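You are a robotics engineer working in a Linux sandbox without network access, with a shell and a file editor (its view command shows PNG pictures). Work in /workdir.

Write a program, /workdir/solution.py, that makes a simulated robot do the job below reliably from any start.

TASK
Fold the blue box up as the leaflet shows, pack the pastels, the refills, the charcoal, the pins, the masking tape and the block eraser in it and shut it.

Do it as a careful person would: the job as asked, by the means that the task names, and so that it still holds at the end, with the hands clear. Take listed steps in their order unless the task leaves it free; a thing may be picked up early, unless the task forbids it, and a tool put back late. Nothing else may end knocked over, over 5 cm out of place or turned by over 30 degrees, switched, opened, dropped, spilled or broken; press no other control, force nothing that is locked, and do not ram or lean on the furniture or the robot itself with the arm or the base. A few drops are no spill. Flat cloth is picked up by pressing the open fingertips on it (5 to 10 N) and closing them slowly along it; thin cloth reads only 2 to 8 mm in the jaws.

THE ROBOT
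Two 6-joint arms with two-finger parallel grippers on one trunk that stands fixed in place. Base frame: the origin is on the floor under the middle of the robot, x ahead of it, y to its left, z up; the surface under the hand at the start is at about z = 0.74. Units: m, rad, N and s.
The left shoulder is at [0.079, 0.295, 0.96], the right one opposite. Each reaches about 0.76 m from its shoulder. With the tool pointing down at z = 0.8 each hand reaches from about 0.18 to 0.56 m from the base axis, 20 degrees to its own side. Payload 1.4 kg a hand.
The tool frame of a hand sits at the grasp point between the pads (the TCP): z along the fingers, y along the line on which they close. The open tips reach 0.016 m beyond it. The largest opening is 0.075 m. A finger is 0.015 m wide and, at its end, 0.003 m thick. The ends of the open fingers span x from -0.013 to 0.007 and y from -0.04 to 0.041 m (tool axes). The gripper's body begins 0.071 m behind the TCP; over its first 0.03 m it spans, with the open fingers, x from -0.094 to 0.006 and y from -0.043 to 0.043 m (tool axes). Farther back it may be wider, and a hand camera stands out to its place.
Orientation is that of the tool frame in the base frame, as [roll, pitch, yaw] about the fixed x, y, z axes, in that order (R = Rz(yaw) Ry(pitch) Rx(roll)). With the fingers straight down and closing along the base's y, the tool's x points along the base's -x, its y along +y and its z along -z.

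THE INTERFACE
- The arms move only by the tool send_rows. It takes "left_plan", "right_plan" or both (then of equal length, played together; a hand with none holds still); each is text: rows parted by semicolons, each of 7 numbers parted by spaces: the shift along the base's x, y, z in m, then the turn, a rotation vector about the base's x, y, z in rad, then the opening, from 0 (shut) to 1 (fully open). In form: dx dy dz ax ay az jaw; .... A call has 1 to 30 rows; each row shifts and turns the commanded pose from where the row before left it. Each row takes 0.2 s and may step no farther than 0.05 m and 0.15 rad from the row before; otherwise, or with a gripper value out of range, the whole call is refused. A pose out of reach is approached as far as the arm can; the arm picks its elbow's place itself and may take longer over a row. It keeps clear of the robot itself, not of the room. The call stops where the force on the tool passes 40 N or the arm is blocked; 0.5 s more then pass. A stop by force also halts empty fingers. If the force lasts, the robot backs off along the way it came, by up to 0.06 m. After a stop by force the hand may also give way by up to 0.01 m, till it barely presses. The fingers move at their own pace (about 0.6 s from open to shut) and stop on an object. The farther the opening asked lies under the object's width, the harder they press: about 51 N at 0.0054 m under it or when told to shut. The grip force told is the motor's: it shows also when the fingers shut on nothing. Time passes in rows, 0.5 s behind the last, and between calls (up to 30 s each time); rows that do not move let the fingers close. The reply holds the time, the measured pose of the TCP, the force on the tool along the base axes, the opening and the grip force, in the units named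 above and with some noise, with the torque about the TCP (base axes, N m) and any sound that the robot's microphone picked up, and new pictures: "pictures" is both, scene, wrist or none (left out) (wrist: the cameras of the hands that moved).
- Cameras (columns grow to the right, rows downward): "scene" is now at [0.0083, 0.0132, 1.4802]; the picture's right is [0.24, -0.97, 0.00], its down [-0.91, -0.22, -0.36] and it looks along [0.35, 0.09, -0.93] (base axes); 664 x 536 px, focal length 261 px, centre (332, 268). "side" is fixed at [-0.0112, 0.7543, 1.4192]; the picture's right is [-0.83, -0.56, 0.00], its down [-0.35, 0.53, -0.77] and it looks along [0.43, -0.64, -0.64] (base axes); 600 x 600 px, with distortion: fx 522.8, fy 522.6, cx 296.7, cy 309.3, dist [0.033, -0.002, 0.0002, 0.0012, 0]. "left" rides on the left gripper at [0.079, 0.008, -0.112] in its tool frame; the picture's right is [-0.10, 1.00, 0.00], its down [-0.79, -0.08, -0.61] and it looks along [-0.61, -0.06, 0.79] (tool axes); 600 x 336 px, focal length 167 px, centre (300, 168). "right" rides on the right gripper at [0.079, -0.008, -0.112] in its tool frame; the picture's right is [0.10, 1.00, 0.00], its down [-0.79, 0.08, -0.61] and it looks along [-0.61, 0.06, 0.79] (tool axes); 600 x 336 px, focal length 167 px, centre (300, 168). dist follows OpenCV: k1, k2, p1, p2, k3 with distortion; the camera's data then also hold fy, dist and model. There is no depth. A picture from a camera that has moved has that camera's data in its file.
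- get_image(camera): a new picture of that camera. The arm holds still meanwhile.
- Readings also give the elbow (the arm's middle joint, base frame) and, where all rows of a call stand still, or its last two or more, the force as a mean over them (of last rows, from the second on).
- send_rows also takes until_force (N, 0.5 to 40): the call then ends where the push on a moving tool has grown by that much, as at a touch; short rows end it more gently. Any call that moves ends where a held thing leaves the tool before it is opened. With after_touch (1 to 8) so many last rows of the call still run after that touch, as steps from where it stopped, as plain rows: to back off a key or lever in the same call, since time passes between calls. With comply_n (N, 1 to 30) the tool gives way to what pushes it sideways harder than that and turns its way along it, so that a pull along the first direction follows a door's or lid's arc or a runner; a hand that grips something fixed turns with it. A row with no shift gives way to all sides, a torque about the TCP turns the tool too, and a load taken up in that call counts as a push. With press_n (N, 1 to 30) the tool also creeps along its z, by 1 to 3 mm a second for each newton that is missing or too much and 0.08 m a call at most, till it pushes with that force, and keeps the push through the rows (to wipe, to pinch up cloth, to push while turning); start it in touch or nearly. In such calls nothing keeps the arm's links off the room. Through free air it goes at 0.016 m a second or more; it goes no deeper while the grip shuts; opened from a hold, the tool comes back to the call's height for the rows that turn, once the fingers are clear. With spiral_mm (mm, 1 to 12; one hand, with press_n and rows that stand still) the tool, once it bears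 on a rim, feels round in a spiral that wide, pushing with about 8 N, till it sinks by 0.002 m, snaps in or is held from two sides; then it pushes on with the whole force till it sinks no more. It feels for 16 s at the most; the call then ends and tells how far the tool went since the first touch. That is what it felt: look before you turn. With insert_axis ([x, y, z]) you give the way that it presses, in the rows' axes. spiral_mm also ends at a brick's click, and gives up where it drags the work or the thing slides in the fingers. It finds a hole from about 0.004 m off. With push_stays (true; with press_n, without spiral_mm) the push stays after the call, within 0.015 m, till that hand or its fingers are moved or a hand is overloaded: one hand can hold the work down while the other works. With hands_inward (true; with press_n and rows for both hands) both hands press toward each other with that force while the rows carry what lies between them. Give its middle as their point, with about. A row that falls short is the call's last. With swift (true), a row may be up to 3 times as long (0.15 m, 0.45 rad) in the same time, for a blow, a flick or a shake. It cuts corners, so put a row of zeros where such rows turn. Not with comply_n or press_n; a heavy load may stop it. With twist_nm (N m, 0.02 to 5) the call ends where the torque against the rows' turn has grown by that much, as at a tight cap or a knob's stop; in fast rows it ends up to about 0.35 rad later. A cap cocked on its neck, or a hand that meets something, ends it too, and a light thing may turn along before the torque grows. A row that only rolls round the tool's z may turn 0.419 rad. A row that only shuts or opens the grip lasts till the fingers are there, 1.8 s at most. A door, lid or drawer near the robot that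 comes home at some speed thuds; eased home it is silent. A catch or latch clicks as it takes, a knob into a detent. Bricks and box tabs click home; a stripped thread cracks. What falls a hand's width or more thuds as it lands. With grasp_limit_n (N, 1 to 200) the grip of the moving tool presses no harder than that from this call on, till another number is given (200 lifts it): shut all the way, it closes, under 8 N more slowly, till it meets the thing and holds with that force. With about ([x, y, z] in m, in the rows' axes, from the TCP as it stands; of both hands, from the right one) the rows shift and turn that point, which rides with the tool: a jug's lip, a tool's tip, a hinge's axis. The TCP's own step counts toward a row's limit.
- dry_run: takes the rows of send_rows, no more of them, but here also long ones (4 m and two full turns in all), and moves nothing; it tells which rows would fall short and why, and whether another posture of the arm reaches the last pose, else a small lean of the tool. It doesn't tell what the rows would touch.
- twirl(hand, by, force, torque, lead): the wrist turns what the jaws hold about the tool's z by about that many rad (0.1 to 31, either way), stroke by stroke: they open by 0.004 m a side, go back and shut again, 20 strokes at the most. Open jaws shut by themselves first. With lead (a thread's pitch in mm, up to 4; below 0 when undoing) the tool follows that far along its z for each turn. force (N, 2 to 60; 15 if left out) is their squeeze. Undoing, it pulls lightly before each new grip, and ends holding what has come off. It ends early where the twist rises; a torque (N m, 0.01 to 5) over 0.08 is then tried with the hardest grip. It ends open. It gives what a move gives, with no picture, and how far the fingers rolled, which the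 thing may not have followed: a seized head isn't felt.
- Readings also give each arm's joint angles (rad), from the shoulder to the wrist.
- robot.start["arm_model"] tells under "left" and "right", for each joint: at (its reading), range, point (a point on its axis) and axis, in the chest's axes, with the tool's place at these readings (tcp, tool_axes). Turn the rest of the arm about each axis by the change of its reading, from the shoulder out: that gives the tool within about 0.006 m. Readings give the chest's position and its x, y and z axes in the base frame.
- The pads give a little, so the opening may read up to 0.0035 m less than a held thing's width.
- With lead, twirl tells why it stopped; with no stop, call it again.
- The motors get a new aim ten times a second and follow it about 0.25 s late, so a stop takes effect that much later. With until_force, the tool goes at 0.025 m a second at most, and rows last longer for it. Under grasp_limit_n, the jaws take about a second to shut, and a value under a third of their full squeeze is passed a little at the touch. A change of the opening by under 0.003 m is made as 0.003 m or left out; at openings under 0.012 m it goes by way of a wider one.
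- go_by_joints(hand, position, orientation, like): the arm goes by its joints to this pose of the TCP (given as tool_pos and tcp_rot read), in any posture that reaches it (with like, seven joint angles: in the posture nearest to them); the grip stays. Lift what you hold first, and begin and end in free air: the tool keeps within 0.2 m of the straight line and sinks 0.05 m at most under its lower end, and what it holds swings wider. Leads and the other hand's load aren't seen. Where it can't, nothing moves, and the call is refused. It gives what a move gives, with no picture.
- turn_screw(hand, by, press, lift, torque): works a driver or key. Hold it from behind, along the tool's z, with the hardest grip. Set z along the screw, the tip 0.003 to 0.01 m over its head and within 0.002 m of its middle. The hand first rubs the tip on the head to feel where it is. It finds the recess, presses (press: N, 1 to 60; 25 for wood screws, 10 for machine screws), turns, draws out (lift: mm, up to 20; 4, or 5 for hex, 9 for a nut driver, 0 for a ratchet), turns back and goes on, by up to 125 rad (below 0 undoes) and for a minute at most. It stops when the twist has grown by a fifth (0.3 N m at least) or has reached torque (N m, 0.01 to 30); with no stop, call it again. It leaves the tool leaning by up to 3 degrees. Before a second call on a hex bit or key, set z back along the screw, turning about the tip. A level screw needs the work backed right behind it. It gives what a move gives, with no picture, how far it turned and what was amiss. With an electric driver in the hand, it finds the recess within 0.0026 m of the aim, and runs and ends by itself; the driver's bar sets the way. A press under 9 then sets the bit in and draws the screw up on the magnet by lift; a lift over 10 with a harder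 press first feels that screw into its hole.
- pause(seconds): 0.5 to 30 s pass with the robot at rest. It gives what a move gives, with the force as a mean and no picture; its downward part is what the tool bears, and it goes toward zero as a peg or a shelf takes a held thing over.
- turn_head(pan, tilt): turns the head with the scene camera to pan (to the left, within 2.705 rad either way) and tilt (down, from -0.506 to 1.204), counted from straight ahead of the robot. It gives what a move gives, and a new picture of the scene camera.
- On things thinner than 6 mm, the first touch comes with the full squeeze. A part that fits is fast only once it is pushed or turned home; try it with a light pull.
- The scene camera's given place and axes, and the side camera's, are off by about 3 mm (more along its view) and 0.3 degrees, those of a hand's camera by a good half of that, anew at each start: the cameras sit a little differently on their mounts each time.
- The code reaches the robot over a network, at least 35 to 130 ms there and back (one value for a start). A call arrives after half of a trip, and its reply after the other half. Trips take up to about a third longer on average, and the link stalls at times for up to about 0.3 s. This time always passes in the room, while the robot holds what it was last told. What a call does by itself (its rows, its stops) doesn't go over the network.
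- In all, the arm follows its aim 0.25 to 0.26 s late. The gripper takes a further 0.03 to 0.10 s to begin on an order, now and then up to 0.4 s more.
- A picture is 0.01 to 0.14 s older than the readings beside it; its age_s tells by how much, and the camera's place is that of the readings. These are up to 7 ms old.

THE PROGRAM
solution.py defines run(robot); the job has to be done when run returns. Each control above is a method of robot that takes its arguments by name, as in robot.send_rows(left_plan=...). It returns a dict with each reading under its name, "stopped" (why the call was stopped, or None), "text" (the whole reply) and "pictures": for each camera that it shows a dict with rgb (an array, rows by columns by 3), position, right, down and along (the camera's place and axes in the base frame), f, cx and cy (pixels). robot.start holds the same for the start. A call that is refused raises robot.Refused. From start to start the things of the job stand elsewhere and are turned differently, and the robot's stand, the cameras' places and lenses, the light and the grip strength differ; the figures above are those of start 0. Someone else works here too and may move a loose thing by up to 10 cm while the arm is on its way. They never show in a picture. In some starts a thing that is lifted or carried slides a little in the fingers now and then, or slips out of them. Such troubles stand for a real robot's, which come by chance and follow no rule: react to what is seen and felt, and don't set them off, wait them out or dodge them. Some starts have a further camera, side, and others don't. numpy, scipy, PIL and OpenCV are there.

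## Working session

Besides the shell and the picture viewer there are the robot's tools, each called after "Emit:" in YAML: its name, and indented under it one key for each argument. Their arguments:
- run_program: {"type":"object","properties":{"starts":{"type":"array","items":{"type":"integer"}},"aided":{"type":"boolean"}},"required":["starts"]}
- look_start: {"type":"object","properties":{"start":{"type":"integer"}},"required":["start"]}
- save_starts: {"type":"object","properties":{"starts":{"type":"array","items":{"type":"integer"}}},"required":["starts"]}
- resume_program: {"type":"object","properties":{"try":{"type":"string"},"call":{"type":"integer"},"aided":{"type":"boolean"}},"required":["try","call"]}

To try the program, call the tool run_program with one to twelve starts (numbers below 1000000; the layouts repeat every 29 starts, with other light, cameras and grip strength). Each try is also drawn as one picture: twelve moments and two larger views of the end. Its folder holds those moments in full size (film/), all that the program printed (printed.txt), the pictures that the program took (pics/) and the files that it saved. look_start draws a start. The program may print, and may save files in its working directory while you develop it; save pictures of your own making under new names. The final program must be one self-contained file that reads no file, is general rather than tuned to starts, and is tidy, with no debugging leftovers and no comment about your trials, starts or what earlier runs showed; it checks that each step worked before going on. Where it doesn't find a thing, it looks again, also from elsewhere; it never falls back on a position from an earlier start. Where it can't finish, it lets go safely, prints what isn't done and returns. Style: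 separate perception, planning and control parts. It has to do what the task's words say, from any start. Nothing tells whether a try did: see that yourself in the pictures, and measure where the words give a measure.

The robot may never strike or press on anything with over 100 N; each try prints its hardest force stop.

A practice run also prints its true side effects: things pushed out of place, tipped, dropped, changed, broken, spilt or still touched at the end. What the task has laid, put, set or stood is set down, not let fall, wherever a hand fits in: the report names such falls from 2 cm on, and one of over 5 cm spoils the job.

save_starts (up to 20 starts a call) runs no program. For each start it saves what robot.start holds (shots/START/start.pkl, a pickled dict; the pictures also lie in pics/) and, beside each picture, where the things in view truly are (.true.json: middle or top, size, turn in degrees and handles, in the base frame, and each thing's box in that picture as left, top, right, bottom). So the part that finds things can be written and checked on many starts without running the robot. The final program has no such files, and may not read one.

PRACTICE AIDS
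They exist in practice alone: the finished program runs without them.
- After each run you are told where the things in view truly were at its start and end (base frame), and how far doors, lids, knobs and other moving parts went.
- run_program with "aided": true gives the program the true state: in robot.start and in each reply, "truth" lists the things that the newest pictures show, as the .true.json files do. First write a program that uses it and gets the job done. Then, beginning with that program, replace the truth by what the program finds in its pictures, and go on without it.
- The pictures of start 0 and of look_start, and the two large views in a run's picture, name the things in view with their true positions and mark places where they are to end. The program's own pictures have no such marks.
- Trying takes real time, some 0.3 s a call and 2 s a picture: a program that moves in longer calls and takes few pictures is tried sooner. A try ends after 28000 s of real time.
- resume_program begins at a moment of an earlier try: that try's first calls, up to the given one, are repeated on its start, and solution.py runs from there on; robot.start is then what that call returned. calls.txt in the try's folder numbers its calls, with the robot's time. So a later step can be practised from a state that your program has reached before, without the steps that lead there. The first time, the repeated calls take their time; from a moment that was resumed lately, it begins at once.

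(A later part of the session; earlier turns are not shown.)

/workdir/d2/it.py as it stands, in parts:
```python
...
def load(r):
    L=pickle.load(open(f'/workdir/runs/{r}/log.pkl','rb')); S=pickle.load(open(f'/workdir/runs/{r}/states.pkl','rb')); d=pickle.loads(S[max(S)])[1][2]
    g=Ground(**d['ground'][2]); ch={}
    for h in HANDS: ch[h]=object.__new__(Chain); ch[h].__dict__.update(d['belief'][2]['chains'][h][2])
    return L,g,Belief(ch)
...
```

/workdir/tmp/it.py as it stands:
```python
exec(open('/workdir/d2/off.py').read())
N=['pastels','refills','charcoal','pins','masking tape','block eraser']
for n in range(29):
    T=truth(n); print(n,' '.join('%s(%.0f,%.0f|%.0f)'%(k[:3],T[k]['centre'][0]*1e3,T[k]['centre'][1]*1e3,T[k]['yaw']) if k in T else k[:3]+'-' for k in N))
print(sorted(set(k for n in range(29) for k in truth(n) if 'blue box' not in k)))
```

```bash
cd /workdir; cat d2/hooks.py; cat d2/it.py; cat tmp/q.py; cat d2/tr.sh; cat d2/wp.py; cat d2/ed.py
```

```text
# ---- development hooks
import pickle as _pk, time as _tm, traceback as _tb
_TN={'near':'left side','far':'right side','front':'front wall','top':'wall top','inner':'inner wall','back':'back wall','lid':'lid','flap':'lid flap'}
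for _n,_m in(('near','left'),('far','right')): _TN.update({_n+' front ear':_m+' front ear',_n+' back ear':_m+' back ear',_n+' wing':_m+' lid wing'})
_S=dict(n=0,t=0,truth={},log=[],seen={},line=[],cell=None)
def _ab(n): return ''.join(w[0] for w in n.split()) if ' ' in n else n[:3]
def _say(*a):
    with open('trace.txt','a') as f: print('#%d'%_S['n'],*a,file=f)
_call=Rig.call
def call(s,control,**a):
    r=_call(s,control,**a); _S['n']+=1; _S['t']=r.get('time_s',_S['t']); _S['F']={h:r[h+'_ft_force'] for h in HANDS} if 'left_ft_force' in r else _S.get('F')
    if r.get('truth'): _S['truth']={t['name']:t for t in r['truth']}
    if r.get('heard'): _say('HEARD',r['heard'])
    if r.get('stopped'): _say('STOP',_where(),r['stopped'][:100])
    if any('out of reach' in k for k in r): _say('SHORT',_where(),[(k,r[k]) for k in r if 'out of reach' in k],len(str(a.get('left_plan') or a.get('right_plan')).split(';')),'rows; apart %.0f'%apart(*(arm_balls(s.belief.chains[h],*s.postures()[h]) for h in HANDS)),[s.arms[h].angles.round(3).tolist() for h in HANDS])
    return r
Rig.call=call
def _where():
    fr=[f for f in _tb.extract_stack() if f.name in _SK]; return '%s:%d'%(fr[-1].name,fr[-1].lineno) if fr else ''
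_SK='drag slide pinch_up sweep_over turn_ear crack_strip tuck_strip press_wall_top hold_front_wall lift_lid push_lid_up close_lid prepare measure get_ready let_go unhold fetch stow pack find_items come_over set_down look_inside'.split()
def _tru(n): return _S['truth'].get('blue box '+_TN[n],{}).get('now')
def _cmp(cell,names):
    b=cell.box; t=_S['truth'].get('blue box'); o='box %.0f,%.0f,%.0f'%(b.x,b.y,b.yaw)
    if t: o+=' (err %.1f,%.1f,%.1f%s)'%(b.x-t['centre'][0]*1e3,b.y-t['centre'][1]*1e3,wrap(b.yaw-t['yaw'],180),' tilt %d'%t['tilt'] if t.get('tilt') else '')
    for n in CREASES:
        x=_tru(n)
        if n in names or x is not None and abs(x-b.angles[n])>5: o+=' %s%s=%.0f'%('' if n in names else '!',_ab(n),b.angles[n])+('' if x is None else '/%.0f'%x)
    return o
_view=Workcell.view
def view(s,name):
    pic=s.rig.call('get_image',camera=name)['pictures'][name]; v=View(name,pic,s.belief,s.rig.postures()); v.rec=dict(name=name,pic=pic,post=s.rig.postures(),n=_S['n'],truth=_S['truth'],tag=_where(),mean=s.belief.mean.copy()); _S['log'].append(v.rec); return v
Workcell.view=view
_obs=Workcell.observe
def observe(s,views,**o):
    pre=(s.belief.mean.copy(),s.belief.cover.astype(np.float64)); fit=_obs(s,views,**o); R=o.get('ranges') or {}
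    views[-1].rec.update(pre=pre,opts=o,count=len(views),fit=fit.values,post_mean=s.belief.mean.copy())
    _say('  see',_where(),'+'.join(v.name[0] for v in views),'%d/%d'%(fit.found.sum(),len(fit.found)),_cmp(s,R),' '.join('s%.2f'%fit.support(n) for n in R)); return fit
Workcell.observe=observe
_arr=Planner.arrange
def arrange(s,ways,*a,**k):
    p=_arr(s,ways,*a,**k); w=p.way
    _say(type(ways[0]).__name__,getattr(ways[0],'name',''),'room %.0f'%p.room,w and ' '.join('%s=%s'%(k,v if k=='hand' else round(float(v))) for k,v in vars(w).items() if k in('hand','offset','sense','tilt','first','roll','peak','turn','cost')),w and hasattr(w,'grasp') and 'grasp %.0f t%.0f r%.0f s%.0f'%(w.grasp.turn,w.grasp.tilt,w.grasp.roll,w.grasp.spare) or '','' if not p.hold else 'hold %.0f,%.0f'%tuple(apply(p.hold.pose,TIP_CORNER)[:2]),'' if not p.grip else '-> %.0f,%.0f,%.0f by %s'%(p.box.x,p.box.y,p.box.yaw,type(p.grip).__name__)); return p
Planner.arrange=arrange
def _dump(o):
    if type(o).__name__ in('Workcell','Rig','Arm','Chain','Belief','Ground','Camera','Box'): return('@',type(o).__name__,_dump({k:({} if k=='first_sight' else v) for k,v in o.__dict__.items() if k!='robot'}))
    if type(o).__name__=='Waypoint': return('@w',tuple(o))
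    if isinstance(o,dict): return{('@i'+k.name if isinstance(k,Item) else k):_dump(v) for k,v in o.items()}
    if type(o) in(list,tuple): return type(o)(_dump(v) for v in o)
    return o
def _load(o):
    if isinstance(o,tuple) and o and isinstance(o[0],str) and o[0]=='@w': return Waypoint(*o[1])
    if isinstance(o,tuple) and o and isinstance(o[0],str) and o[0]=='@': x=object.__new__(globals()[o[1]]); x.__dict__.update(_load(o[2])); return x
    if isinstance(o,dict): return{({'@i'+i.name:i for i in ITEMS}.get(k,k)):_load(v) for k,v in o.items()}
    if type(o) in(list,tuple): return type(o)(_load(v) for v in o)
    return o
_STATES={}
def _mark(cell): _STATES[_S['n']]=_pk.dumps((_S['step'],_dump(cell)))
_att=attempt
def attempt(cell,ranges,skill,*a):
    _mark(cell); n0=_S['n']
    def wrapped(cell,*a):
        try: skill(cell,*a)
        except Trouble as e: _say('TROUBLE',type(e).__name__,str(e)[:80]); _S['line'].append('[%s %s]'%(type(e).__name__,str(e)[:60])); raise
    r=_att(cell,ranges,wrapped,*a)
    _say('=> @%d'%n0,skill.__name__,a,_cmp(cell,ranges))
    _S['line'].append(skill.__name__[:2]+':'+','.join('%.0f'%cell.box.angles[n]+('' if _tru(n) is None or abs(_tru(n)-cell.box.angles[n])<3 else '/%.0f'%_tru(n)) for n in ranges))
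    if AID: cell.belief.expect_angles({n:_tru(n) for n in CREASES if _tru(n) is not None and abs(_tru(n)-cell.box.angles[n])>4},1.5)
    return r
_go=Rig.move
def move(s,paths,**o):
    n=len(list(paths.values())[0])
    if FINE and n>FINE and _where().split(':')[0] in WATCH:
        for k in range(0,n,FINE): move(s,{h:p[k:k+FINE] for h,p in paths.items()},**{**o,'dwell':o.get('dwell',0)*(k+FINE>=n)})
        return
    try: _go(s,paths,**o)
    finally:
        w=_where(); cell=_S['cell']; F=_S['F']
        if w.split(':')[0] in WATCH:
            for cam in CAMS:
                cam={'w':list(paths)[0],'o':OTHER[list(paths)[0]]}.get(cam,cam); _S['log'].append(dict(name=cam,pic=s.call('get_image',camera=cam)['pictures'][cam],n=_S['n'],truth=_S['truth'],tag=w,watch=1))
            t=_S['truth']; b=t.get('blue box'); to=invert(cell.box.pose); out=''
            for h in paths:
                a=s.arms[h]; out+=' |%s '%h[0]+' '.join('%.0f,%.0f,%.1f'%tuple(apply(to@s.tool(h),[-1.5,k*a.gap/2,16.5])) for k in((1,-1) if a.gap>2 else (0,)))+' g%.1f'%a.gap+' F%.0f,%.0f,%.0f'%tuple(F[h])
            if b: out+=' |box %.0f,%.0f,%.0f y%.0f t%.0f'%(*np.array(b['centre'])*1e3,b['yaw'],b.get('tilt',0))
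            ch={n:_tru(n) for n in CREASES if _tru(n) is not None and abs(_tru(n)-_S['seen'].get(n,0))>0.9}; _S['seen'].update(ch)
            for i in ITEMS:
                x=t.get(i.name); x=x and '%.0f,%.0f,%.0f y%.0f t%.0f'%(*np.array(x['centre'])*1e3,x['yaw'],x.get('tilt',0))
                if x and x!=_S['seen'].setdefault(i.name,x): _S['seen'][i.name]=x; out+=' %s %s'%(i.name[:3],x)
            _say('    ',w,out,' '.join('%s=%.0f'%(_ab(n),x) for n,x in ch.items()))
Rig.move=move
_ls=Arm.learn_sag
def learn_sag(s,t):
    _S.setdefault('sag',[]).append((s.hand,_S['n'],_where(),s.angles.copy(),s.commanded.copy(),s.expected.copy(),s.aimed.copy(),s.sag.copy(),s.wanted.copy(),s.wrench.copy())); _ls(s,t)
Arm.learn_sag=learn_sag
FINE=0; AID=False; WATCH=(); CAMS=('w',); RESUME=None; UNTIL=99; SKIP=()
def run(robot):
    t0=_tm.process_time(); first=0
    try:
        if RESUME:
            first,d=_pk.loads(_pk.load(open('/workdir/runs/%s/states.pkl'%RESUME[0],'rb'))[RESUME[1]]); cell=_S['cell']=_load(d); cell.rig.robot=robot; _S['n']=RESUME[1]
            for h in HANDS: cell.rig.arms[h].chain=cell.belief.chains[h]
            cell.rig.belief=cell.belief; cell.__dict__.setdefault('loose',{}); cell.__dict__.setdefault('packed',{}); cell.__dict__.setdefault('first_sight',{})
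            if len(RESUME)>2: first=RESUME[2]
        else: cell=_S['cell']=Workcell(robot); cell.get_ready()
        for k,st in enumerate(STEPS):
            if k<first or k>UNTIL or k in SKIP: continue
            _S['step']=k; _say('STEP',k,st[0]); _S['line'].append('| %d@%d'%(k,_S['n'])); _mark(cell)
            if not st[1](cell,*st[2:]): _S['line'].append('FAILED'); break
        else: _S['step']=min(UNTIL,k)+1; _mark(cell); _S['line'].append('| END@%d'%_S['n'])
        cell.park(*HANDS)
    except (Trouble,Unfinished) as e: _S['line'].append('STOPPED %r'%e); cell.let_go()
    except Exception: print(_tb.format_exc()[-900:])
    finally:
        print(' '.join(_S['line']),'t=%.0f cpu=%.0f'%(_S['t'],_tm.process_time()-t0)); _pk.dump(_STATES,open('states.pkl','wb')); _pk.dump(_S['log'],open('log.pkl','wb')); _pk.dump(_S.get('sag'),open('sag.pkl','wb'))
_abt=Belief.absorb_touch
def absorb_touch(s,hand,angles,at,height):
    a=apply(s.tool_pose(hand,angles),at)[2]-height; _abt(s,hand,angles,at,height); _say('  touch',_where(),hand[0],'%.1f -> %.1f'%(a,apply(s.tool_pose(hand,angles),at)[2]-height),'mount',s.mean[s.PARTS[hand]][-6:-3].round(1),'F %.0f'%_S['F'][hand][2])
Belief.absorb_touch=absorb_touch

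AID_ITEMS=False
def _spot(name):
    t=_S['truth'].get(name)
    return None if not t else frame(about(Z,t['yaw']),np.array(t['centre'])*1e3-t['size'][2]*500*Z)
_li=locate_item
def locate_item(view,item,*a,**k):
    got=_li(view,item,*a,**k); true=_spot(item.name); cell=_S['cell']; t=_S['truth'].get(item.name) or {}
    view.rec.setdefault('items',[]).append((item.name,[x for x in a if isinstance(x,np.ndarray)],got)); view.rec['box']=cell.belief.mean[Belief.BOX].copy()
    if view.name!='scene' or item not in cell.loose or got is None or length(got[:2,3]-cell.loose[item][:2,3])>8:
        r=invert(cell.box.pose)@got if got is not None else None
        _say('  item',view.name[0],item.name,'none' if got is None else '%.0f,%.0f,%.0f y%.0f'%(*got[:3,3],heading(got[:2,0]))+(' in %.0f,%.0f y%.0f'%(*r[:2,3],wrap(heading(r[:2,0]),180)) if is_inside(r) else ''),'' if true is None else 'true %.0f,%.0f,%.0f y%.0f t%.0f'%(*true[:3,3],t['yaw'],t.get('tilt',0)))
    return true if AID_ITEMS else got
_stow=stow
def stow(cell,item):
    _mark(cell); n0=_S['n']
    try: _stow(cell,item)
    except Trouble as e: _say('TROUBLE',type(e).__name__,str(e)[:80]); _S['line'].append('[%s %s]'%(type(e).__name__,str(e)[:60])); raise
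    s=cell.packed.get(item); o='out' if s is None else '%+.0f%+.0f y%.0f'%(*(s[:2,3]-item.slot),offset(item,s,item.home)[1])
    _say('=> @%d'%n0,'stow',item.name,o); _S['line'].append(item.name[:3]+':'+o)
# it.py runs... : item finder on logged pictures
exec(open('/workdir/d2/off.py').read())
def tspot(t): return frame(about(Z,t['yaw']),np.array(t['centre'])*1e3-t['size'][2]*500*Z)
def load(r):
    L=pickle.load(open(f'/workdir/runs/{r}/log.pkl','rb')); S=pickle.load(open(f'/workdir/runs/{r}/states.pkl','rb')); d=pickle.loads(S[max(S)])[1][2]
    g=Ground(**d['ground'][2]); ch={}
    for h in HANDS: ch[h]=object.__new__(Chain); ch[h].__dict__.update(d['belief'][2]['chains'][h][2])
    return L,g,Belief(ch)
def draw(v,it,spot,z=3,size=(50,40)):
    c=v.camera.pixels(spot[:3,3]+8*Z); im=cv2.getRectSubPix((np.clip(v.colour,0,1.2)*210).astype(np.uint8)[...,::-1].copy(),(2*size[0],2*size[1]),tuple(c)); im=cv2.resize(im,None,fx=z,fy=z,interpolation=cv2.INTER_CUBIC)
    G=lattice(np.arange(-40,41,2.),np.arange(-22,23,1.)); G=G[abs(it.outside(*G.T))<0.6]
    for p in (v.camera.pixels(apply(spot,np.c_[G,0*G[:,0]+it.size[2]]))-c+size)*z: im[int(p[1])%len(im),int(p[0])%im.shape[1]]=(0,255,0)
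    return im
if __name__=='__main__':
  ims=[]; ST={}; SAID=set(); DONE=[]
  for r in sys.argv[2:]:
    L,g,b=load(r); first=True
    for x in L:
        if 'items' not in x: continue
        kind='scene' if x['name']=='scene' else x['tag'].split(':')[0]
        if kind not in sys.argv[1]: continue
        b.mean=x.get('post_mean',x['mean']); v=View(x['name'],x['pic'],b,x['post'])
        for nm,near,_ in x['items']:
            if kind=='scene' and len([1 for k in DONE if k[:2]==(r,nm)])>=1: continue
            DONE.append((r,nm) if kind=='scene' else ()); it=next(i for i in ITEMS if i.name==nm); t=x['truth'].get(nm); t0=time.time()
            s=locate_item(v,it,g,*near); dt=time.time()-t0
            if not t: continue
            T=tspot(t); f=[(sc,sp) for sc,sp in v.fits if length(sp[:2,3]-T[:2,3])<18]; o=[sc for sc,sp in v.fits if length(sp[:2,3]-T[:2,3])>=18]
            sc,sp=max(f,key=lambda e:e[0],default=(0,None)); e=np.full(3,np.nan)
            if sp is not None:
                if kind=='stow': tb=x['truth']['blue box']; T=as_box(x['box']).pose@invert(frame(about(Z,tb['yaw']),(*np.array(tb['centre'][:2])*1e3,TABLE)))@T
                e=np.r_[sp[:2,3]-T[:2,3],0 if it.round else wrap(heading(sp[:2,0])-heading(T[:2,0]),180)]
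                if kind!='scene': ims.append(draw(v,it,sp,2))
            ST.setdefault((kind,nm),[]).append([sc,max(o,default=0),*e,dt])
            if (sc<max(o,default=0)+0.1 or sc<0.35 or abs(e[2])>8) and (r,kind,nm) not in SAID: SAID.add((r,kind,nm)); print(r,x['n'],kind,nm,'%.2f other %.2f'%(sc,max(o,default=0)),e.round(1))
  for k,a in sorted(ST.items()): a=np.array(a); print(k,len(a),'score min %.2f med %.2f other max %.2f'%(a[:,0].min(),np.median(a[:,0]),a[:,1].max()),'err rms',np.sqrt(np.nanmean(a[:,2:5]**2,0)).round(1),'max',np.nanmax(abs(a[:,2:5]),0).round(1),'%.2fs'%a[:,5].mean())
  if ims: sheet(ims[:42],7)
__name__='x'
exec(open('/workdir/d2/it.py').read())
for r,ns in (('082_start33',(35,42,44,57,61)),('082_start43',(69,)),('083_start33',(47,53))):
    L,g,b=load(r); first=None
    for x in L:
        if 'items' not in x: continue
        b.mean=x.get('post_mean',x['mean']); v=View(x['name'],x['pic'],b,x['post'])
        if x['name']=='scene' and first is None: first=v
        if x['n'] in ns:
            nm='refills' if '33' in r else 'pins'; it=next(i for i in ITEMS if i.name==nm); T=tspot(x['truth'][nm])
            near=[a for n,a,_ in x['items'] if n==nm][0]
            cred=(lambda s:has_changed(v,first,s)) if x['name']=='scene' else (lambda s:length(s[:2,3]-near[0][:2,3])<25)
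            t0=time.time(); s=locate_item(v,it,g,*near,credible=cred); print(r,x['n'],None if s is None else (s[:2,3]-T[:2,3]).round(1),[(round(float(s),2),p[:2,3].round()) for s,p in v.fits],'%.1f'%(time.time()-t0))
# tr.sh run from to [grep]
awk -v a=$2 -v b=$3 '{n=substr($1,2)+0} n>=a&&n<=b' /workdir/runs/$1/trace.txt | sed 's/  */ /g; s/_strip//; s/pinch_up/pi/; s/measure:[0-9]*/meas/; s/\.0\b//g' | grep -E "${4:-.}" | cut -c1-${W:-210}
# wp.py run from to [cam] [scale] : sheet of watched pictures
import sys,pickle,numpy as np,cv2
L=pickle.load(open('/workdir/runs/%s/log.pkl'%sys.argv[1],'rb')); a,b=int(sys.argv[2]),int(sys.argv[3]); cam=sys.argv[4] if len(sys.argv)>4 else ''
crop=eval(sys.argv[5]) if len(sys.argv)>5 else None; cols=int(sys.argv[6]) if len(sys.argv)>6 else 3
ims=[]
for r in L:
    if a<=r['n']<=b and (cam in('','all') or r['name'][0]==cam[0] and (r['name']==cam or len(cam)==1)):
        im=np.ascontiguousarray(r['pic']['rgb'][...,::-1])
        if r['name'] in('left','right'): im=im[::-1,::-1]
        if crop: im=im[crop[1]:crop[3],crop[0]:crop[2]]
        im=cv2.resize(im,(1200//cols,int(1200//cols*im.shape[0]/im.shape[1])),interpolation=cv2.INTER_CUBIC); cv2.putText(im,'%d %s'%(r['n'],r['tag'][-12:]),(3,14),0,.45,(0,255,255),1); ims.append(im)
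h=max(i.shape[0] for i in ims); ims=[np.pad(i,((0,h-i.shape[0]),(0,0),(0,0))) for i in ims]
while len(ims)%cols: ims.append(ims[0]*0)
cv2.imwrite('/workdir/tmp/w.png',np.vstack([np.hstack(ims[i:i+cols]) for i in range(0,len(ims),cols)])); print(len(ims))
def sub(f,a,b,n=1):
    p='/workdir/src/'+[x for x in __import__('os').listdir('/workdir/src') if x.startswith(f+'_')][0] if len(f)==1 else f
    s=open(p).read(); assert s.count(a)>=1,('missing',f,a[:60]); assert n!=1 or s.count(a)==1,('many',f,a[:60]); open(p,'w').write(s.replace(a,b))
def between(f,a,b,new):
    p='/workdir/src/'+[x for x in __import__('os').listdir('/workdir/src') if x.startswith(f+'_')][0] if len(f)==1 else f
    s=open(p).read(); i=s.index(a); j=s.index(b,i+1) if b else len(s); open(p,'w').write(s[:i]+new+s[j:])
```

```bash
cd /workdir; W=220 bash d2/tr.sh 089_start69 440 600 | head -90
```

```text
#450 see meas l 246/264 box 385,-109,6 (err -2.1,3,-0.5) fla=73/72 s0.93
#450 => @431 sweep_over ('flap', 136, 0) box 385,-109,6 (err -2.1,3,-0.5) fla=73/72
#450 STEP 11 pack the pastels
#453 item s pastels 334,281,745 y-90 true 336,278,744 y-90 t0
#453 item s refills 308,-387,745 y-80 true 307,-390,745 y-79 t0
#453 item s charcoal 418,274,745 y-100 true 420,271,745 y-101 t0
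#453 item s pins 393,-379,742 y0 true 392,-380,744 y-89 t0
#453 item s masking tape 503,266,745 y0 true 505,263,745 y-92 t0
#453 item s block eraser 478,-368,742 y-82 true 476,-370,745 y-80 t0
#453 Stow room 20 hand=left cost=0 turn=0 tilt=0 grasp 0 t0 r0 s22 
#455 item l pastels 334,282,745 y-92 true 336,278,744 y-90 t0
#457 item l pastels 334,285,745 y-88 true 336,278,744 y-90 t0
#463 see stow:2687 l 206/282 box 384,-111,7 (err -3.5,1,-0.1) !top=84/79 !nfe=80/90 
#469 see stow:2694 l 217/282 box 384,-111,7 (err -3.4,0.8,-0.2) !nfe=80/90 
#469 item l pastels 339,-93,742 y8 in -42,24 y1 true 341,-95,742 y8 t0
#469 => @453 stow pastels +4-2 y1
#469 STEP 12 pack the refills
#472 Stow room 20 hand=right cost=0 turn=0 tilt=0 grasp 0 t0 r0 s22 
#474 item r refills 306,-389,745 y-80 true 307,-390,745 y-79 t0
#477 item r refills 306,-388,745 y-80 true 307,-390,745 y-79 t0
#483 see stow:2687 r 175/185 box 385,-111,7 (err -2.4,0.6,0) !nfe=81/90 !ffe=82/90 
#488 see stow:2694 r 160/171 box 385,-111,7 (err -2.1,1.1,-0) !nfe=81/90 !ffe=82/90 
#488 item r refills none true 432,-122,743 y7 t0
#488 TROUBLE Trouble no sign of the refills
#492 item s refills 431,-120,742 y6 in 45,-15 y-1 true 432,-122,743 y7 t0
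#492 STEP 13 pack the charcoal
#494 Stow room 13 hand=left cost=4 turn=0 tilt=30 grasp 0 t28 r0 s22 
#496 item l charcoal 418,274,745 y-102 true 420,271,745 y-101 t0
#499 item l charcoal 418,272,745 y-100 true 420,271,745 y-101 t0
#506 see stow:2687 l 285/332 box 386,-110,7 (err -1,2.2,0) !top=84/79 !nfe=83/90 !ffe=83/90 
#512 see stow:2694 l 235/276 box 385,-109,7 (err -2.1,3,-0.3) !top=85/79 !nfe=84/90 !ffe=82/90 
#512 item l charcoal 352,-139,742 y6 in -36,-26 y-1 true 349,-142,743 y7 t0
#512 => @494 stow charcoal +8+1 y1
#512 Stow room 20 hand=right cost=10 turn=0 tilt=0 grasp 0 t0 r0 s10 
#515 item r charcoal 345,-140,742 y8 in -43,-26 y1 true 349,-142,743 y7 t0
#518 item r charcoal none true 349,-142,743 y7 t0
#524 see stow:2687 r 182/265 box 386,-110,7 (err -1.5,1.7,-0.3) !top=85/79 !nfe=84/90 !ffe=82/90 
#529 see stow:2694 r 189/271 box 386,-110,7 (err -1,2,-0) !top=85/79 !nfe=84/90 !ffe=84/90 
#529 item r charcoal none true 348,-144,743 y7 t0
#529 TROUBLE Trouble no sign of the charcoal
#533 item s charcoal 346,-142,742 y6 in -44,-27 y-1 true 348,-144,743 y7 t0
#533 STEP 14 pack the pins
#535 Stow room 20 hand=right cost=12 turn=0 tilt=0 grasp 0 t0 r0 s22 
#537 item r pins none true 392,-380,744 y-89 t0
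#537 TROUBLE Trouble no sign of the pins
#541 item s pins 393,-379,742 y0 true 392,-380,744 y-89 t0
#541 Stow room 20 hand=right cost=12 turn=0 tilt=0 grasp 0 t0 r0 s22 
#543 item r pins none true 392,-380,744 y-89 t0
#543 TROUBLE Trouble no sign of the pins
#547 item s pins 393,-379,742 y0 true 392,-380,744 y-89 t0
#547 Stow room 20 hand=right cost=12 turn=0 tilt=0 grasp 0 t0 r0 s22 
#549 item r pins none true 392,-380,744 y-89 t0
#549 TROUBLE Trouble no sign of the pins
#553 item s pins 393,-379,742 y0 true 392,-380,744 y-89 t0
#553 Stow room 20 hand=right cost=12 turn=0 tilt=0 grasp 0 t0 r0 s22 
#555 item r pins none true 392,-380,744 y-89 t0
#555 TROUBLE Trouble no sign of the pins
#559 item s pins 393,-379,742 y0 true 392,-380,744 y-89 t0
#559 Stow room 20 hand=right cost=12 turn=0 tilt=0 grasp 0 t0 r0 s22 
#561 item r pins none true 392,-380,744 y-89 t0
#561 TROUBLE Trouble no sign of the pins
#565 item s pins 393,-379,742 y0 true 392,-380,744 y-89 t0
#565 Stow room 20 hand=right cost=12 turn=0 tilt=0 grasp 0 t0 r0 s22 
#567 item r pins none true 392,-380,744 y-89 t0
#567 TROUBLE Trouble no sign of the pins
#571 item s pins 393,-379,742 y0 true 392,-380,744 y-89 t0
#571 Stow room 20 hand=right cost=12 turn=0 tilt=0 grasp 0 t0 r0 s22 
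#573 item r pins none true 392,-380,744 y-89 t0
#573 TROUBLE Trouble no sign of the pins
#577 item s pins 393,-379,742 y0 true 392,-380,744 y-89 t0
#577 Stow room 20 hand=right cost=12 turn=0 tilt=0 grasp 0 t0 r0 s22 
#579 item r pins none true 392,-380,744 y-89 t0
#579 TROUBLE Trouble no sign of the pins
```

```bash
cd /workdir; sed -n 1,279p src/b_models.py
```

```text
# ======================================================================================
# Models: the arms, the box and the things to pack
# ======================================================================================

HANDS = ("left", "right")
OTHER = {"left": "right", "right": "left"}
SIDE = {"left": 1, "right": -1}
JOINTS = [0, 1, 3, 4, 5, 6]             # the six that move, of the seven that are read
TABLE = 740.0
OPEN = 75.0
DOWN = np.diag([-1.0, 1.0, -1.0])       # fingers down, hand camera toward the robot
TIP = np.array([-1.5, 0.0, 16.5])       # between the fingertips, in the tool frame
TIP_CORNER = np.array([6.0, 0.0, 16.5])  # what touches first when the fingers lean forward


class Chain:
    """Kinematics of one arm, as its motors read; for one posture or for a stack of them."""
    base = np.eye(4)

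    def __init__(self, start, hand):
        model = start["arm_model"][hand]
        chest = frame(np.array(start["chest axes"]).T, 1000 * np.array(start["chest position"]))
        self.zero = np.array(model["at"])[JOINTS]
        self.low, self.high = np.array(model["range"])[JOINTS].T
        self.points = apply(chest, 1000 * np.array(model["point"])[JOINTS])
        axes = np.array(model["axis"])[JOINTS] @ chest[:3, :3].T
        self.axes = axes / length(axes)[:, None]
        self.screws = np.zeros((6, 4, 4))
        self.screws[:, :3, :3] = np.cross(np.eye(3), self.axes[:, None])
        self.screws[:, :3, 3] = np.cross(self.points, self.axes)
        turn = rotation(rotation_vector(chest[:3, :3] @ np.array(model["tool_axes"]).T @ DOWN))
        self.tool = frame(turn @ DOWN, apply(chest, 1000 * np.array(model["tcp"])))

    def forward(self, angles):
        """The tool's pose, and a point on and the direction of each joint's axis."""
        turns = (angles - self.zero)[..., None, None]
        links = (np.eye(4) + np.sin(turns) * self.screws
                 + (1 - np.cos(turns)) * (self.screws @ self.screws))
        links[..., 0, :, :] = self.base @ links[..., 0, :, :]
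        for joint in range(1, 6):
            links[..., joint, :, :] = links[..., joint - 1, :, :] @ links[..., joint, :, :]
        points, axes = (np.einsum("...jab,jb->...ja", links[..., :3, :3], vectors)
                        for vectors in (self.points, self.axes))
        return links[..., 5, :, :] @ self.tool, points + links[..., :3, 3], axes

    def jacobian(self, angles):
        pose, points, axes = self.forward(angles)
        sweeps = np.cross(axes, pose[..., None, :3, 3] - points)
        return pose, np.concatenate([sweeps, axes], -1).swapaxes(-1, -2)

    def bearing(self, points):
        return heading(points - self.points[0])

    def solve(self, goal, angles=None, rounds=10):
        """The joint angles nearest to a pose, and by how much they miss it."""
        if angles is None:
            bearing = self.bearing(apply(goal, [-44, 0, -167]))
            angles = np.tile([0, 0.7, 1.5, 0.6, 1.57, 0], bearing.shape + (1,))
            swivel = wrap(bearing - self.bearing(self.points[3])) * DEG
            angles[..., 0] = self.zero[0] + swivel * self.axes[0, 2]
        weights = np.array([1, 1, 1, 200, 200, 200])
        for _ in range(rounds):
            pose, jacobian = self.jacobian(angles)
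            error = weights * difference(goal, pose)
            if length(error).max() < 0.02:
                break
            rows = jacobian.swapaxes(-1, -2) * weights
            step = np.linalg.solve(rows @ rows.swapaxes(-1, -2) + 20 * np.eye(6),
                                   rows @ error[..., None])[..., 0]
            step *= 0.5 / np.maximum(abs(step).max(-1, keepdims=True), 0.5)
            angles = np.clip(angles + step, self.low, self.high)
        return angles, length(error)

    def slack(self, angles):
        """The way left to a joint's stop or to the stretched elbow."""
        return np.minimum(np.minimum(angles - self.low, self.high - angles).min(-1),
                          angles[..., 2] - 0.58)


# The arm as balls.  On the hand: x, y, z and radius in the tool frame, the first four
# riding on the fingers.  On the links: shares of the joints' points, and radius.
HAND_BALLS = np.array([
    [-7, -23, -5, 13], [1, 6, 2, 6], [-4, 7, -51, 8], [-5, 15, -26, 14], [-76, 50, -66, 4],
    [-76, -50, -66, 4], [-5, 40, -68, 10], [-6, -44, -60, 11], [-63, 4, -93, 26],
    [-40, -7, -135, 32], [80, 0, -119, 30], [29, -5, -121, 14], [-52, 5, -184, 36]], float)
LINK_BALLS = np.array([
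    [0, 0, 1, 0, 0, 0, 53], [0, 0, 0, 1, 0, 0, 50], [0, 0, .33, .67, 0, 0, 39],
    [0, 0, .67, .33, 0, 0, 44], [0, 0, 0, 0, 1, 0, 47], [0, 0, 0, .5, .5, 0, 50],
    [0, .25, .75, 0, 0, 0, 55], [0, .5, .5, 0, 0, 0, 55], [0, .75, .25, 0, 0, 0, 55]])
RADII = np.r_[HAND_BALLS[:, 3], LINK_BALLS[:, 6]]
PALM = lattice(np.linspace(-94, 6, 6), np.linspace(-43, 43, 5), [-71, -101])
HAND_BODY = np.r_[PALM, lattice([30, 60, 80, 98], [-22, 0, 22], [-100, -135]),
                  lattice([-79, -44, -9], [-35, 0, 35], [-130, -165])]


def finger_points(gap, side, heights=(8, 20, 32, 44, 58, 72)):
    """Points on one finger (tool frame), at these distances from its tip."""
    return np.array([[x, side * (gap / 2 + y), TIP[2] - height] for height in heights
                     for x in (-9 - 0.45 * height, -1.5, 6) for y in (0, 3 + 0.28 * height)])


def hand_points(gap):
    return np.r_[HAND_BODY, finger_points(gap, 1), finger_points(gap, -1)]


def arm_balls(chain, angles, gap):
    pose, points, _ = chain.forward(angles)
    spread = np.outer([1, -1, 1, -1] + [0] * 9, Y) * np.asarray(gap)[..., None, None] / 2
    return np.concatenate([apply(pose, HAND_BALLS[:, :3] + spread), LINK_BALLS[:, :6] @ points], -2)


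CARD = 2.8


@dataclass(frozen=True)
class Panel:
    """A piece of the blank, in the box frame with the blank flat."""
    parent: str
    hinge: tuple        # a point on its crease
    outward: float      # heading from the crease to the opposite edge
    outline: list

    @property
    def across(self):
        return np.r_[direction(self.outward), 0]

    @property
    def axis(self):
        return np.cross(self.across, Z)

    @property
    def depth(self):
        """From the hinge point straight across to the opposite edge."""
        corners = np.array(self.outline) - self.hinge
        along, across = corners @ self.axis[:2], corners @ self.across[:2]
        return np.interp(0, *np.transpose(sorted(zip(along[across > 1], across[across > 1]))))

    @property
    def width(self):
        return np.ptp(np.array(self.outline) @ self.axis[:2])


def blank_panels():
    def mirrored(half):
        return half + [(-u, v) for u, v in half[::-1]]

    panels = {
        "floor": Panel("", (0, 0), 0, mirrored([(96.4, -74.1), (96.4, 74.1)])),
        "front": Panel("floor", (0, -74.1), -90, mirrored([(97.8, -121.2), (97.8, -74.1)])),
        "top": Panel("front", (0, -121.2), -90, mirrored([(93.6, -127.9), (93.6, -121.2)])),
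        "inner": Panel("top", (0, -127.9), -90, mirrored([
            (36, -172.6), (37.5, -175.4), (68.5, -175.4), (70, -172.6), (90.5, -172.6),
            (93.6, -127.9)])),
        "back": Panel("floor", (0, 74.1), 90, mirrored([(96.4, 74.1), (96.4, 122)])),
        "lid": Panel("back", (0, 121.2), 90, mirrored([(92.5, 121.2), (92.5, 259.2)])),
        "flap": Panel("lid", (0, 259.2), 90, mirrored([(87, 259.2), (75, 297.5)]))}
    for side, sign, outward in (("near", -1, 180), ("far", 1, 0)):
        for name, parent, hinge, way, outline in (
                (side, "floor", (96.4, 0), outward,
                 [(96.4, -71.5), (143.4, -71.5), (143.4, 71.5), (96.4, 71.5)]),
                (side + " front ear", side, (120, -70.8), -90,
                 [(99.6, -130), (131, -130), (141.5, -110.5), (141.5, -70.8), (99.6, -70.8)]),
                (side + " back ear", side, (120, 70.5), 90,
                 [(99.6, 70.5), (141.5, 70.5), (141.5, 105), (131, 125), (99.6, 125)]),
                (side + " wing", "lid", (92, 203), outward,
                 [(92, 127), (98.5, 128), (105, 132), (112, 139), (121, 151.5), (131, 169),
                  (131, 237), (92, 252)])):
            panels[name] = Panel(parent, (sign * hinge[0], hinge[1]), way,
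                                 [(sign * u, v) for u, v in outline][::sign])
    return panels


PANELS = blank_panels()
CREASES = [name for name in PANELS if name != "floor"]
SIDES = ("near", "far")
STRIP = ("front", "top", "inner")       # the three panels of the double front wall


def lineage(name):
    """The creases that carry a panel."""
    return [] if name == "floor" else [name] + lineage(PANELS[name].parent)


def panel_frames(angles):
    """For each panel the motion from the flat blank to where it is."""
    frames = {"floor": np.eye(4)}
    for name in CREASES:
        panel = PANELS[name]
        fold = np.r_[ZERO, panel.axis * angles.get(name, 0) * DEG]
        frames[name] = frames[panel.parent] @ twisted(fold, np.r_[panel.hinge, CARD / 2])
    return frames


def crease_moment(name, angle, rest):
    """The moment (N mm) that holds a crease at an angle beyond where it rests."""
    per_mm = np.interp(angle, [45, 86, 120, 160], [1.7, 1.25, 1.0, 0.9])
    return PANELS[name].width * per_mm * np.clip((angle - rest) / 25, 0, 1)


@dataclass(frozen=True)
class Box:
    x: float
    y: float
    yaw: float
    angles: dict

    @property
    def pose(self):
        return frame(about(Z, self.yaw), (self.x, self.y, TABLE))

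    def folded(self, angles):
        return replace(self, angles={**self.angles, **angles})

    def placed(self, x, y, yaw):
        return replace(self, x=x, y=y, yaw=yaw)

    def toward(self, other, share):
        return self.placed(*(a + share * (b - a) for a, b in
                             ((self.x, other.x), (self.y, other.y), (self.yaw, other.yaw))))

    def corners(self):
        """The corners of all panels, in the base frame."""
        frames = panel_frames(self.angles)
        return np.vstack([apply(self.pose @ frames[name], [(*p, 0) for p in panel.outline])
                          for name, panel in PANELS.items()])



@dataclass(frozen=True)
class Item:
    """A thing to pack.  Its spot is the pose of the middle of its underside, x along its length."""
    name: str
    size: tuple         # length, width, height
    slot: tuple         # where it goes on the floor of the box, its length along u
    colour: tuple       # against the white of the table
    pattern: str        # of its top: "print", "brand", "label", "core", "sleeve" or "plain"

    @property
    def round(self):
        return self.size[0] == self.size[1]

    @property
    def home(self):
        return frame(origin=(*self.slot, CARD))

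    @property
    def overturned(self):
        """As it may come to lie after a fall."""
        long, wide, high = self.size
        on_side = replace(self, size=(long, high, wide), pattern=self.pattern.replace("print", "brand"))
        return [on_side] * (not self.round) + [replace(self, pattern="plain")] * (self.pattern in ("print", "label"))

    def outside(self, x, y):
        """How far points lie outside its outline."""
        if self.round:
            return np.hypot(x, y) - self.size[0] / 2
        return np.maximum(abs(x) - self.size[0] / 2, abs(y) - self.size[1] / 2)

    def paint(self, x, y):
        """The light that its top gives off, which is the square of what a picture reads."""
        off, across = self.outside(x, y), y / self.size[1]
        if self.pattern == "print":     # a thin border and two lines of text
            text = 0.38 * (abs(across - 0.135) < 3.9 / self.size[1]) + 0.19 * (abs(across + 0.26) < 0.08)
            ink = 0.7 * ramp(abs(off + self.size[1] / 12), 1, 0) + text * (abs(x) < 0.375 * self.size[0])
        else:
            ink = {"brand": 0.35 * (abs(across) < 0.22) * (abs(x) < 0.35 * self.size[0]), "label": off < -3.7,
                   "core": off < -8.5, "sleeve": abs(x + 6.5) < 15, "plain": 0 * off}[self.pattern]
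        plain = np.square(self.colour)
        return plain + ink[..., None] * ((0.02 if self.pattern == "core" else 1) - plain)


# The slots leave room for the fingers, and along the walls for the lid's wings and flap.
ITEMS = [
    Item("pastels", (72, 40, 17), (-46, 26), (0.93, 0.48, 0.1), "print"),
    Item("refills", (70, 20, 16), (42, -16), (0.24, 0.56, 0.56), "print"),
    Item("charcoal", (68, 28, 16), (-44, -27), (0.14, 0.14, 0.14), "print"),
    Item("pins", (40, 40, 17), (62, 25), (0.75, 0.15, 0.13), "label"),
    Item("masking tape", (41, 41, 18), (16, 35), (0.95, 0.8, 0.18), "core"),
    Item("block eraser", (52, 22, 16), (42, -43), (1.0, 0.62, 0.77), "sleeve")]
```

```bash
cd /workdir; python3 - <<'P'
import pickle,numpy as np,cv2
L=pickle.load(open('runs/089_start69/log.pkl','rb'))
ims=[]
for r in L:
    if r['n'] in (474,488,529,537):
        ims.append(np.ascontiguousarray(r['pic']['rgb'][::-1,::-1,::-1]))
cv2.imwrite('tmp/w.png',np.vstack([np.hstack(ims[:2]),np.hstack(ims[2:])]))
P
```

```text
(no output)
```

View /workdir/tmp/w.png

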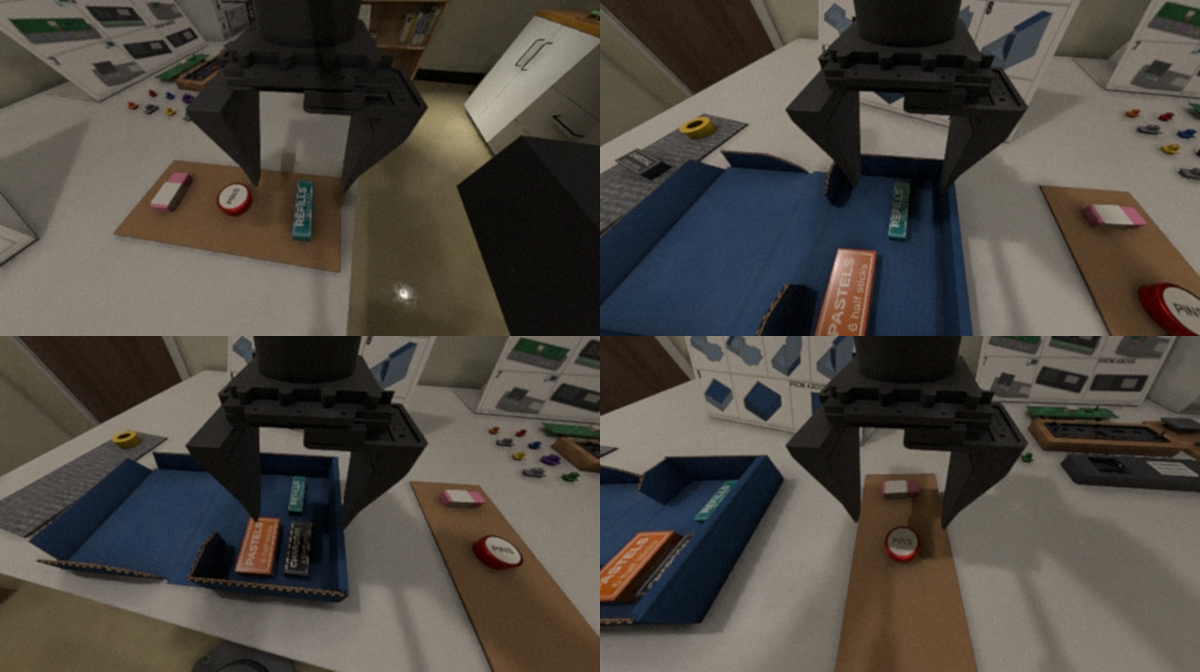

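```bash
cd /workdir; sed -n 1,260p src/c_perception.py
```

```text
# ======================================================================================
# Perception
# ======================================================================================

class Belief:
    """A Gaussian belief about how hands and cameras lie off their readings, and about the box.

    For each arm: joint offsets, their ripple, sag, backlash, the shift and turn of the whole
    arm, and those of its camera's mount.  Then the scene camera, the box's x, y and yaw, and
    the angles of the creases.
    """
    ARM_MEAN = np.r_[[0] * 18, 0, 5e-4, 2e-4, 2e-4, 1e-4, 0, 0, 8e-4, 0, 28e-4, 25e-4, 0,
                     0, 0, 0, 0, -0.015, 0, [0] * 6]
    ARM_SPREAD = np.r_[0.007, 0.007, 0.007, 0.035, 0.025, 0.045, [12e-4] * 12, [6e-4] * 6,
                       [2e-3] * 6, 6, 6, 2.5, 0.008, 0.011, 0.008, 1.8, 1.4, 2.2, [25e-4] * 3]
    LINK_MASSES = np.array([1.47, 0.98, 0.47, 0.4, 0.7])
    PARTS = {"left": slice(0, 42), "right": slice(42, 84), "scene": slice(84, 90)}
    PLACE = slice(90, 93)
    BOX = slice(90, 93 + len(CREASES))

    def __init__(self, chains):
        self.chains = chains
        self.mean = np.r_[self.ARM_MEAN, self.ARM_MEAN, np.zeros(9 + len(CREASES))]
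        self.cover = np.diag(np.r_[self.ARM_SPREAD, self.ARM_SPREAD, 3, 3, 5, [0.005] * 3,
                                   [10] * 3, [0.2] * len(CREASES)] ** 2)

    @property
    def box(self):
        return as_box(self.mean[self.BOX])

    def doubt(self, name):
        index = self.PLACE.stop + CREASES.index(name)
        return np.sqrt(self.cover[index, index])

    def _reset(self, index, value, spread):
        self.cover[index], self.cover[:, index] = 0, 0
        self.mean[index], self.cover[index, index] = value, spread ** 2

    def expect_place(self, place, spread):
        for offset, (value, scale) in enumerate(zip(place, (1, 1, 0.4))):
            self._reset(self.PLACE.start + offset, value, spread * scale)

    def expect_angles(self, angles, spread):
        for name, value in angles.items():
            self._reset(self.PLACE.stop + CREASES.index(name), value, spread)

    def loosen(self, spread):
        """The box has been touched: it may have slid, and its bent creases have crept."""
        creep = [1.0 if abs(angle) > 3 else 0.05 for angle in self.box.angles.values()]
        self.cover[self.BOX, self.BOX] += np.diag(np.r_[spread, spread, 0.4 * spread, creep] ** 2)

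    def _effects(self, hand, angles, camera=False):
        """How each parameter of an arm moves its tool, or its camera, at these joint angles."""
        pose, points, axes = self.chains[hand].forward(angles)
        place = pose[:3, 3]
        jacobian = np.vstack([np.cross(axes, place - points).T, axes.T])
        centres = np.array([points[1:3].mean(0), points[2:4].mean(0), points[3], points[5],
                            apply(pose, [-44, 0, -90])])
        weight = np.array([0] + [
            np.cross(self.LINK_MASSES[j - 1:] @ (centres[j - 1:] - points[j]), -0.00981 * Z)
            @ axes[j] for j in range(1, 6)])

        def mounted(turn, pivot):
            return np.block([[turn, np.cross(turn.T, place - pivot).T], [np.zeros((3, 3)), turn]])

        return np.c_[jacobian, jacobian * np.sin(2 * angles), jacobian * np.cos(2 * angles),
                     jacobian * weight, jacobian * np.tanh(weight / 0.1),
                     mounted(np.eye(3), points[0]),
                     mounted(pose[:3, :3], apply(pose, [79, 0, -112])) * camera]

    def _offset(self, hand, angles):
        return self._effects(hand, angles) @ self.mean[self.PARTS[hand]]

    def tool_pose(self, hand, angles):
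        """Where the tool truly is at these readings."""
        pose = self.chains[hand].forward(angles)[0]
        return twisted(self._offset(hand, angles), pose[:3, 3]) @ pose

    def true_chain(self, hand):
        """The arm's kinematics as they truly are in a working posture: near enough for planning."""
        chain = copy(self.chains[hand])
        chain.zero = chain.zero - self.mean[self.PARTS[hand]][:6]
        working = chain.solve(frame(DOWN, (450, 50 * SIDE[hand], TABLE + 50)))[0]
        chain.base = self.tool_pose(hand, working) @ invert(chain.forward(working)[0])
        return chain

    def readings_for(self, hand, goal, angles):
        """The readings, near the given ones, at which the tool truly has a pose."""
        for _ in range(3):
            before = angles
            pose = twisted(-self._offset(hand, angles), goal[:3, 3]) @ goal
            angles, miss = self.chains[hand].solve(pose, angles)
            if abs(angles - before).max() < 0.02:
                break
        return angles, miss

    def camera_link(self, name, angles):
        """How the belief moves a camera: (matrix, noise of one picture, pivot)."""
        link = np.zeros((6, len(self.mean)))
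        if name not in HANDS:
            link[:, self.PARTS[name]] = np.eye(6)
            return link, np.diag([1e-3] * 3 + [1e-6] * 3) ** 2, None
        link[:, self.PARTS[name]] = self._effects(name, angles, camera=True)
        pose, jacobian = self.chains[name].jacobian(angles)
        noise = jacobian @ jacobian.T * 0.0016 ** 2 + np.diag([0.1] * 3 + [0.0012] * 3) ** 2
        return link, noise, pose[:3, 3]

    def prior(self, views):
        """The belief about the views' cameras and the box: (matrix, mean, covariance)."""
        link = np.vstack([view.link for view in views] + [np.eye(len(self.mean))[self.BOX]])
        cover = link @ self.cover @ link.T
        for k, view in enumerate(views):
            cover[6 * k:6 * k + 6, 6 * k:6 * k + 6] += view.noise
        return link, link @ self.mean, cover

    def absorb(self, views, fit):
        link, mean, cover = self.prior(views)
        gain = np.linalg.solve(cover, link @ self.cover).T
        self.mean = self.mean + gain @ (fit.values - mean)
        self.cover = self.cover - gain @ (cover - fit.cover) @ gain.T
        self.cover = (self.cover + self.cover.T) / 2

    def _update(self, link, values, spread):
        cover = link @ self.cover @ link.T + spread ** 2 * np.eye(len(values))
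        gain = np.linalg.solve(cover, link @ self.cover).T
        self.mean = self.mean + gain @ (values - link @ self.mean)
        self.cover = self.cover - gain @ cover @ gain.T

    def absorb_mount(self, hand, slopes, errors):
        """Take in pixel errors that a shift of the hand's camera on its mount explains."""
        link = np.zeros((len(errors), len(self.mean)))
        link[:, self.PARTS[hand].stop - 6:self.PARTS[hand].stop - 3] = slopes
        self._update(link, errors, 0.6)

    def absorb_touch(self, hand, angles, at, height):
        """Take in the height that a point of the tool has at these readings."""
        pose, lift = self.tool_pose(hand, angles), self.PARTS[hand].start + 32
        link = np.zeros((1, len(self.mean)))
        link[0, self.PARTS[hand]] = np.r_[Z, np.cross(pose[:3, :3] @ at, Z)] @ self._effects(hand, angles)
        self.cover[lift, lift] += 1.5 ** 2
        self._update(link, link @ self.mean + height - apply(pose, at)[2], 1.0)


def as_box(values):
    return Box(*values[:3], dict(zip(CREASES, values[3:])))


@dataclass
class Camera:
    pose: np.ndarray
    focal: float
    centre: np.ndarray
    shape: tuple

    def pixels(self, points):
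        return self.flatten(apply(invert(self.pose), points))

    def flatten(self, local):
        return self.focal * local[..., :2] / np.maximum(local[..., 2:], 1.0) + self.centre

    def on_level(self, pixel, height):
        """The point at this height that a pixel shows."""
        ray = self.pose[:3, :3] @ np.r_[(pixel - self.centre) / self.focal, 1]
        return self.pose[:3, 3] + ray * (height - self.pose[2, 3]) / ray[2]


def sample(image, pixels, beyond=0):
    pixels = pixels.astype(np.float32)
    return cv2.remap(image, pixels[..., 0], pixels[..., 1], cv2.INTER_LINEAR, borderValue=beyond)


def blur(image, sigma):
    return cv2.GaussianBlur(image, (0, 0), sigma)


class View:
    """A picture, its camera, and which of its pixels show blue card or the robot."""

    def __init__(self, name, picture, belief, postures):
        self.name = name
        axes = np.array([picture["right"], picture["down"], picture["along"]], float).T
        left, _, right = np.linalg.svd(axes)
        self.told = Camera(frame(left @ right, 1000 * np.array(picture["position"])), picture["f"],
                           np.array([picture["cx"], picture["cy"]]) - 0.5, picture["rgb"].shape[:2])
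        self.link, self.noise, pivot = belief.camera_link(name, postures.get(name, [None])[0])
        self.pivot = self.told.pose[:3, 3] if pivot is None else pivot
        self.camera = self.moved(self.link @ belief.mean)
        self.colour = balanced(picture["rgb"])
        smooth = blur(self.colour, 0.6)
        blueness = (smooth[..., 2] - smooth[..., 0]) / (smooth.sum(2) + 0.15)
        self.blue = np.clip((blueness - 0.04) / 0.14, 0, 1)
        self.free = free_of_arms(self.camera, name, belief, postures)

    def moved(self, twist):
        return replace(self.told, pose=twisted(twist, self.pivot) @ self.told.pose)


def balanced(rgb):
    """The picture scaled so that the white table reads about (1, 1, 1)."""
    image = rgb.astype(np.float32)
    some = blur(image, 1.5)[::4, ::4].reshape(-1, 3)
    grey = some[np.ptp(some, axis=1) < 0.25 * some.max(1)]
    grey = grey if len(grey) > 50 else some
    bright = grey[grey.sum(1) >= np.percentile(grey.sum(1), 80)]
    return image / np.median(bright, axis=0)


def free_of_arms(camera, name, belief, postures):
    """1 where no arm can be in the picture."""
    hidden = np.zeros(camera.shape, np.uint8)
    to_camera = invert(camera.pose)
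    for hand, (angles, gap) in postures.items():
        tool = to_camera @ belief.tool_pose(hand, angles)
        parts = [finger_points(gap, side, (0, 36, 80)) for side in (1, -1)] + [PALM * [1, 1.3, 1]]
        if hand != name:
            parts.append(HAND_BODY[len(PALM):])
            balls = apply(to_camera, arm_balls(belief.chains[hand], angles, gap))
            for ball, radius in zip(balls[8:], RADII[8:] + 8):
                if ball[2] > radius:
                    cv2.circle(hidden, camera.flatten(ball).astype(int).tolist(),
                               int(radius * camera.focal * np.linalg.norm(ball) / ball[2] ** 2), 1, -1)
        for points in parts:
            local = apply(tool, points)
            if (local[:, 2] > 20).sum() > 2:
                hull = cv2.convexHull(camera.flatten(local[local[:, 2] > 20]).astype(np.int32))
                cv2.fillConvexPoly(hidden, hull, 1)
    return 1 - cv2.dilate(hidden, np.ones((7, 7), np.uint8)).astype(np.float32)


# ---- the box in a picture ------------------------------------------------------------

def panel_edges(name):
    """(start, end, whether the edge is cut rather than creased) round a panel."""
    hinges = [p for key, p in PANELS.items() if key != "floor" and name in (key, p.parent)]
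    corners = np.array(PANELS[name].outline, float)
    return [(a, b, not any(abs((np.array([a, b]) - p.hinge) @ p.across[:2]).max() < 1.6
                           for p in hinges))
            for a, b in zip(corners, np.roll(corners, -1, 0))]


def edge_marks():
    """Points along all edges: their panel's number, place and direction."""
    marks = []
    for number, name in enumerate(PANELS):
        for start, end, _ in EDGES[name]:
            count = int(length(end - start) / 4)
            marks += [[number, *(start + (end - start) * (k + 0.5) / count), CARD / 2,
                       *(end - start) / length(end - start), 0] for k in range(count)]
    marks = np.array(marks)
    return marks[:, 0].astype(int), marks[:, 1:4], marks[:, 4:]


EDGES = {name: panel_edges(name) for name in PANELS}
MARK_PANEL, MARK_PLACE, MARK_WAY = edge_marks()
CARRIED = np.array([[crease in lineage(name) for crease in CREASES] for name in PANELS])


def render(camera, box, fine=2):
    """The box as a camera sees it: the share of blue in each pixel, and inverse depth."""
    height, width = np.array(camera.shape) * fine
```

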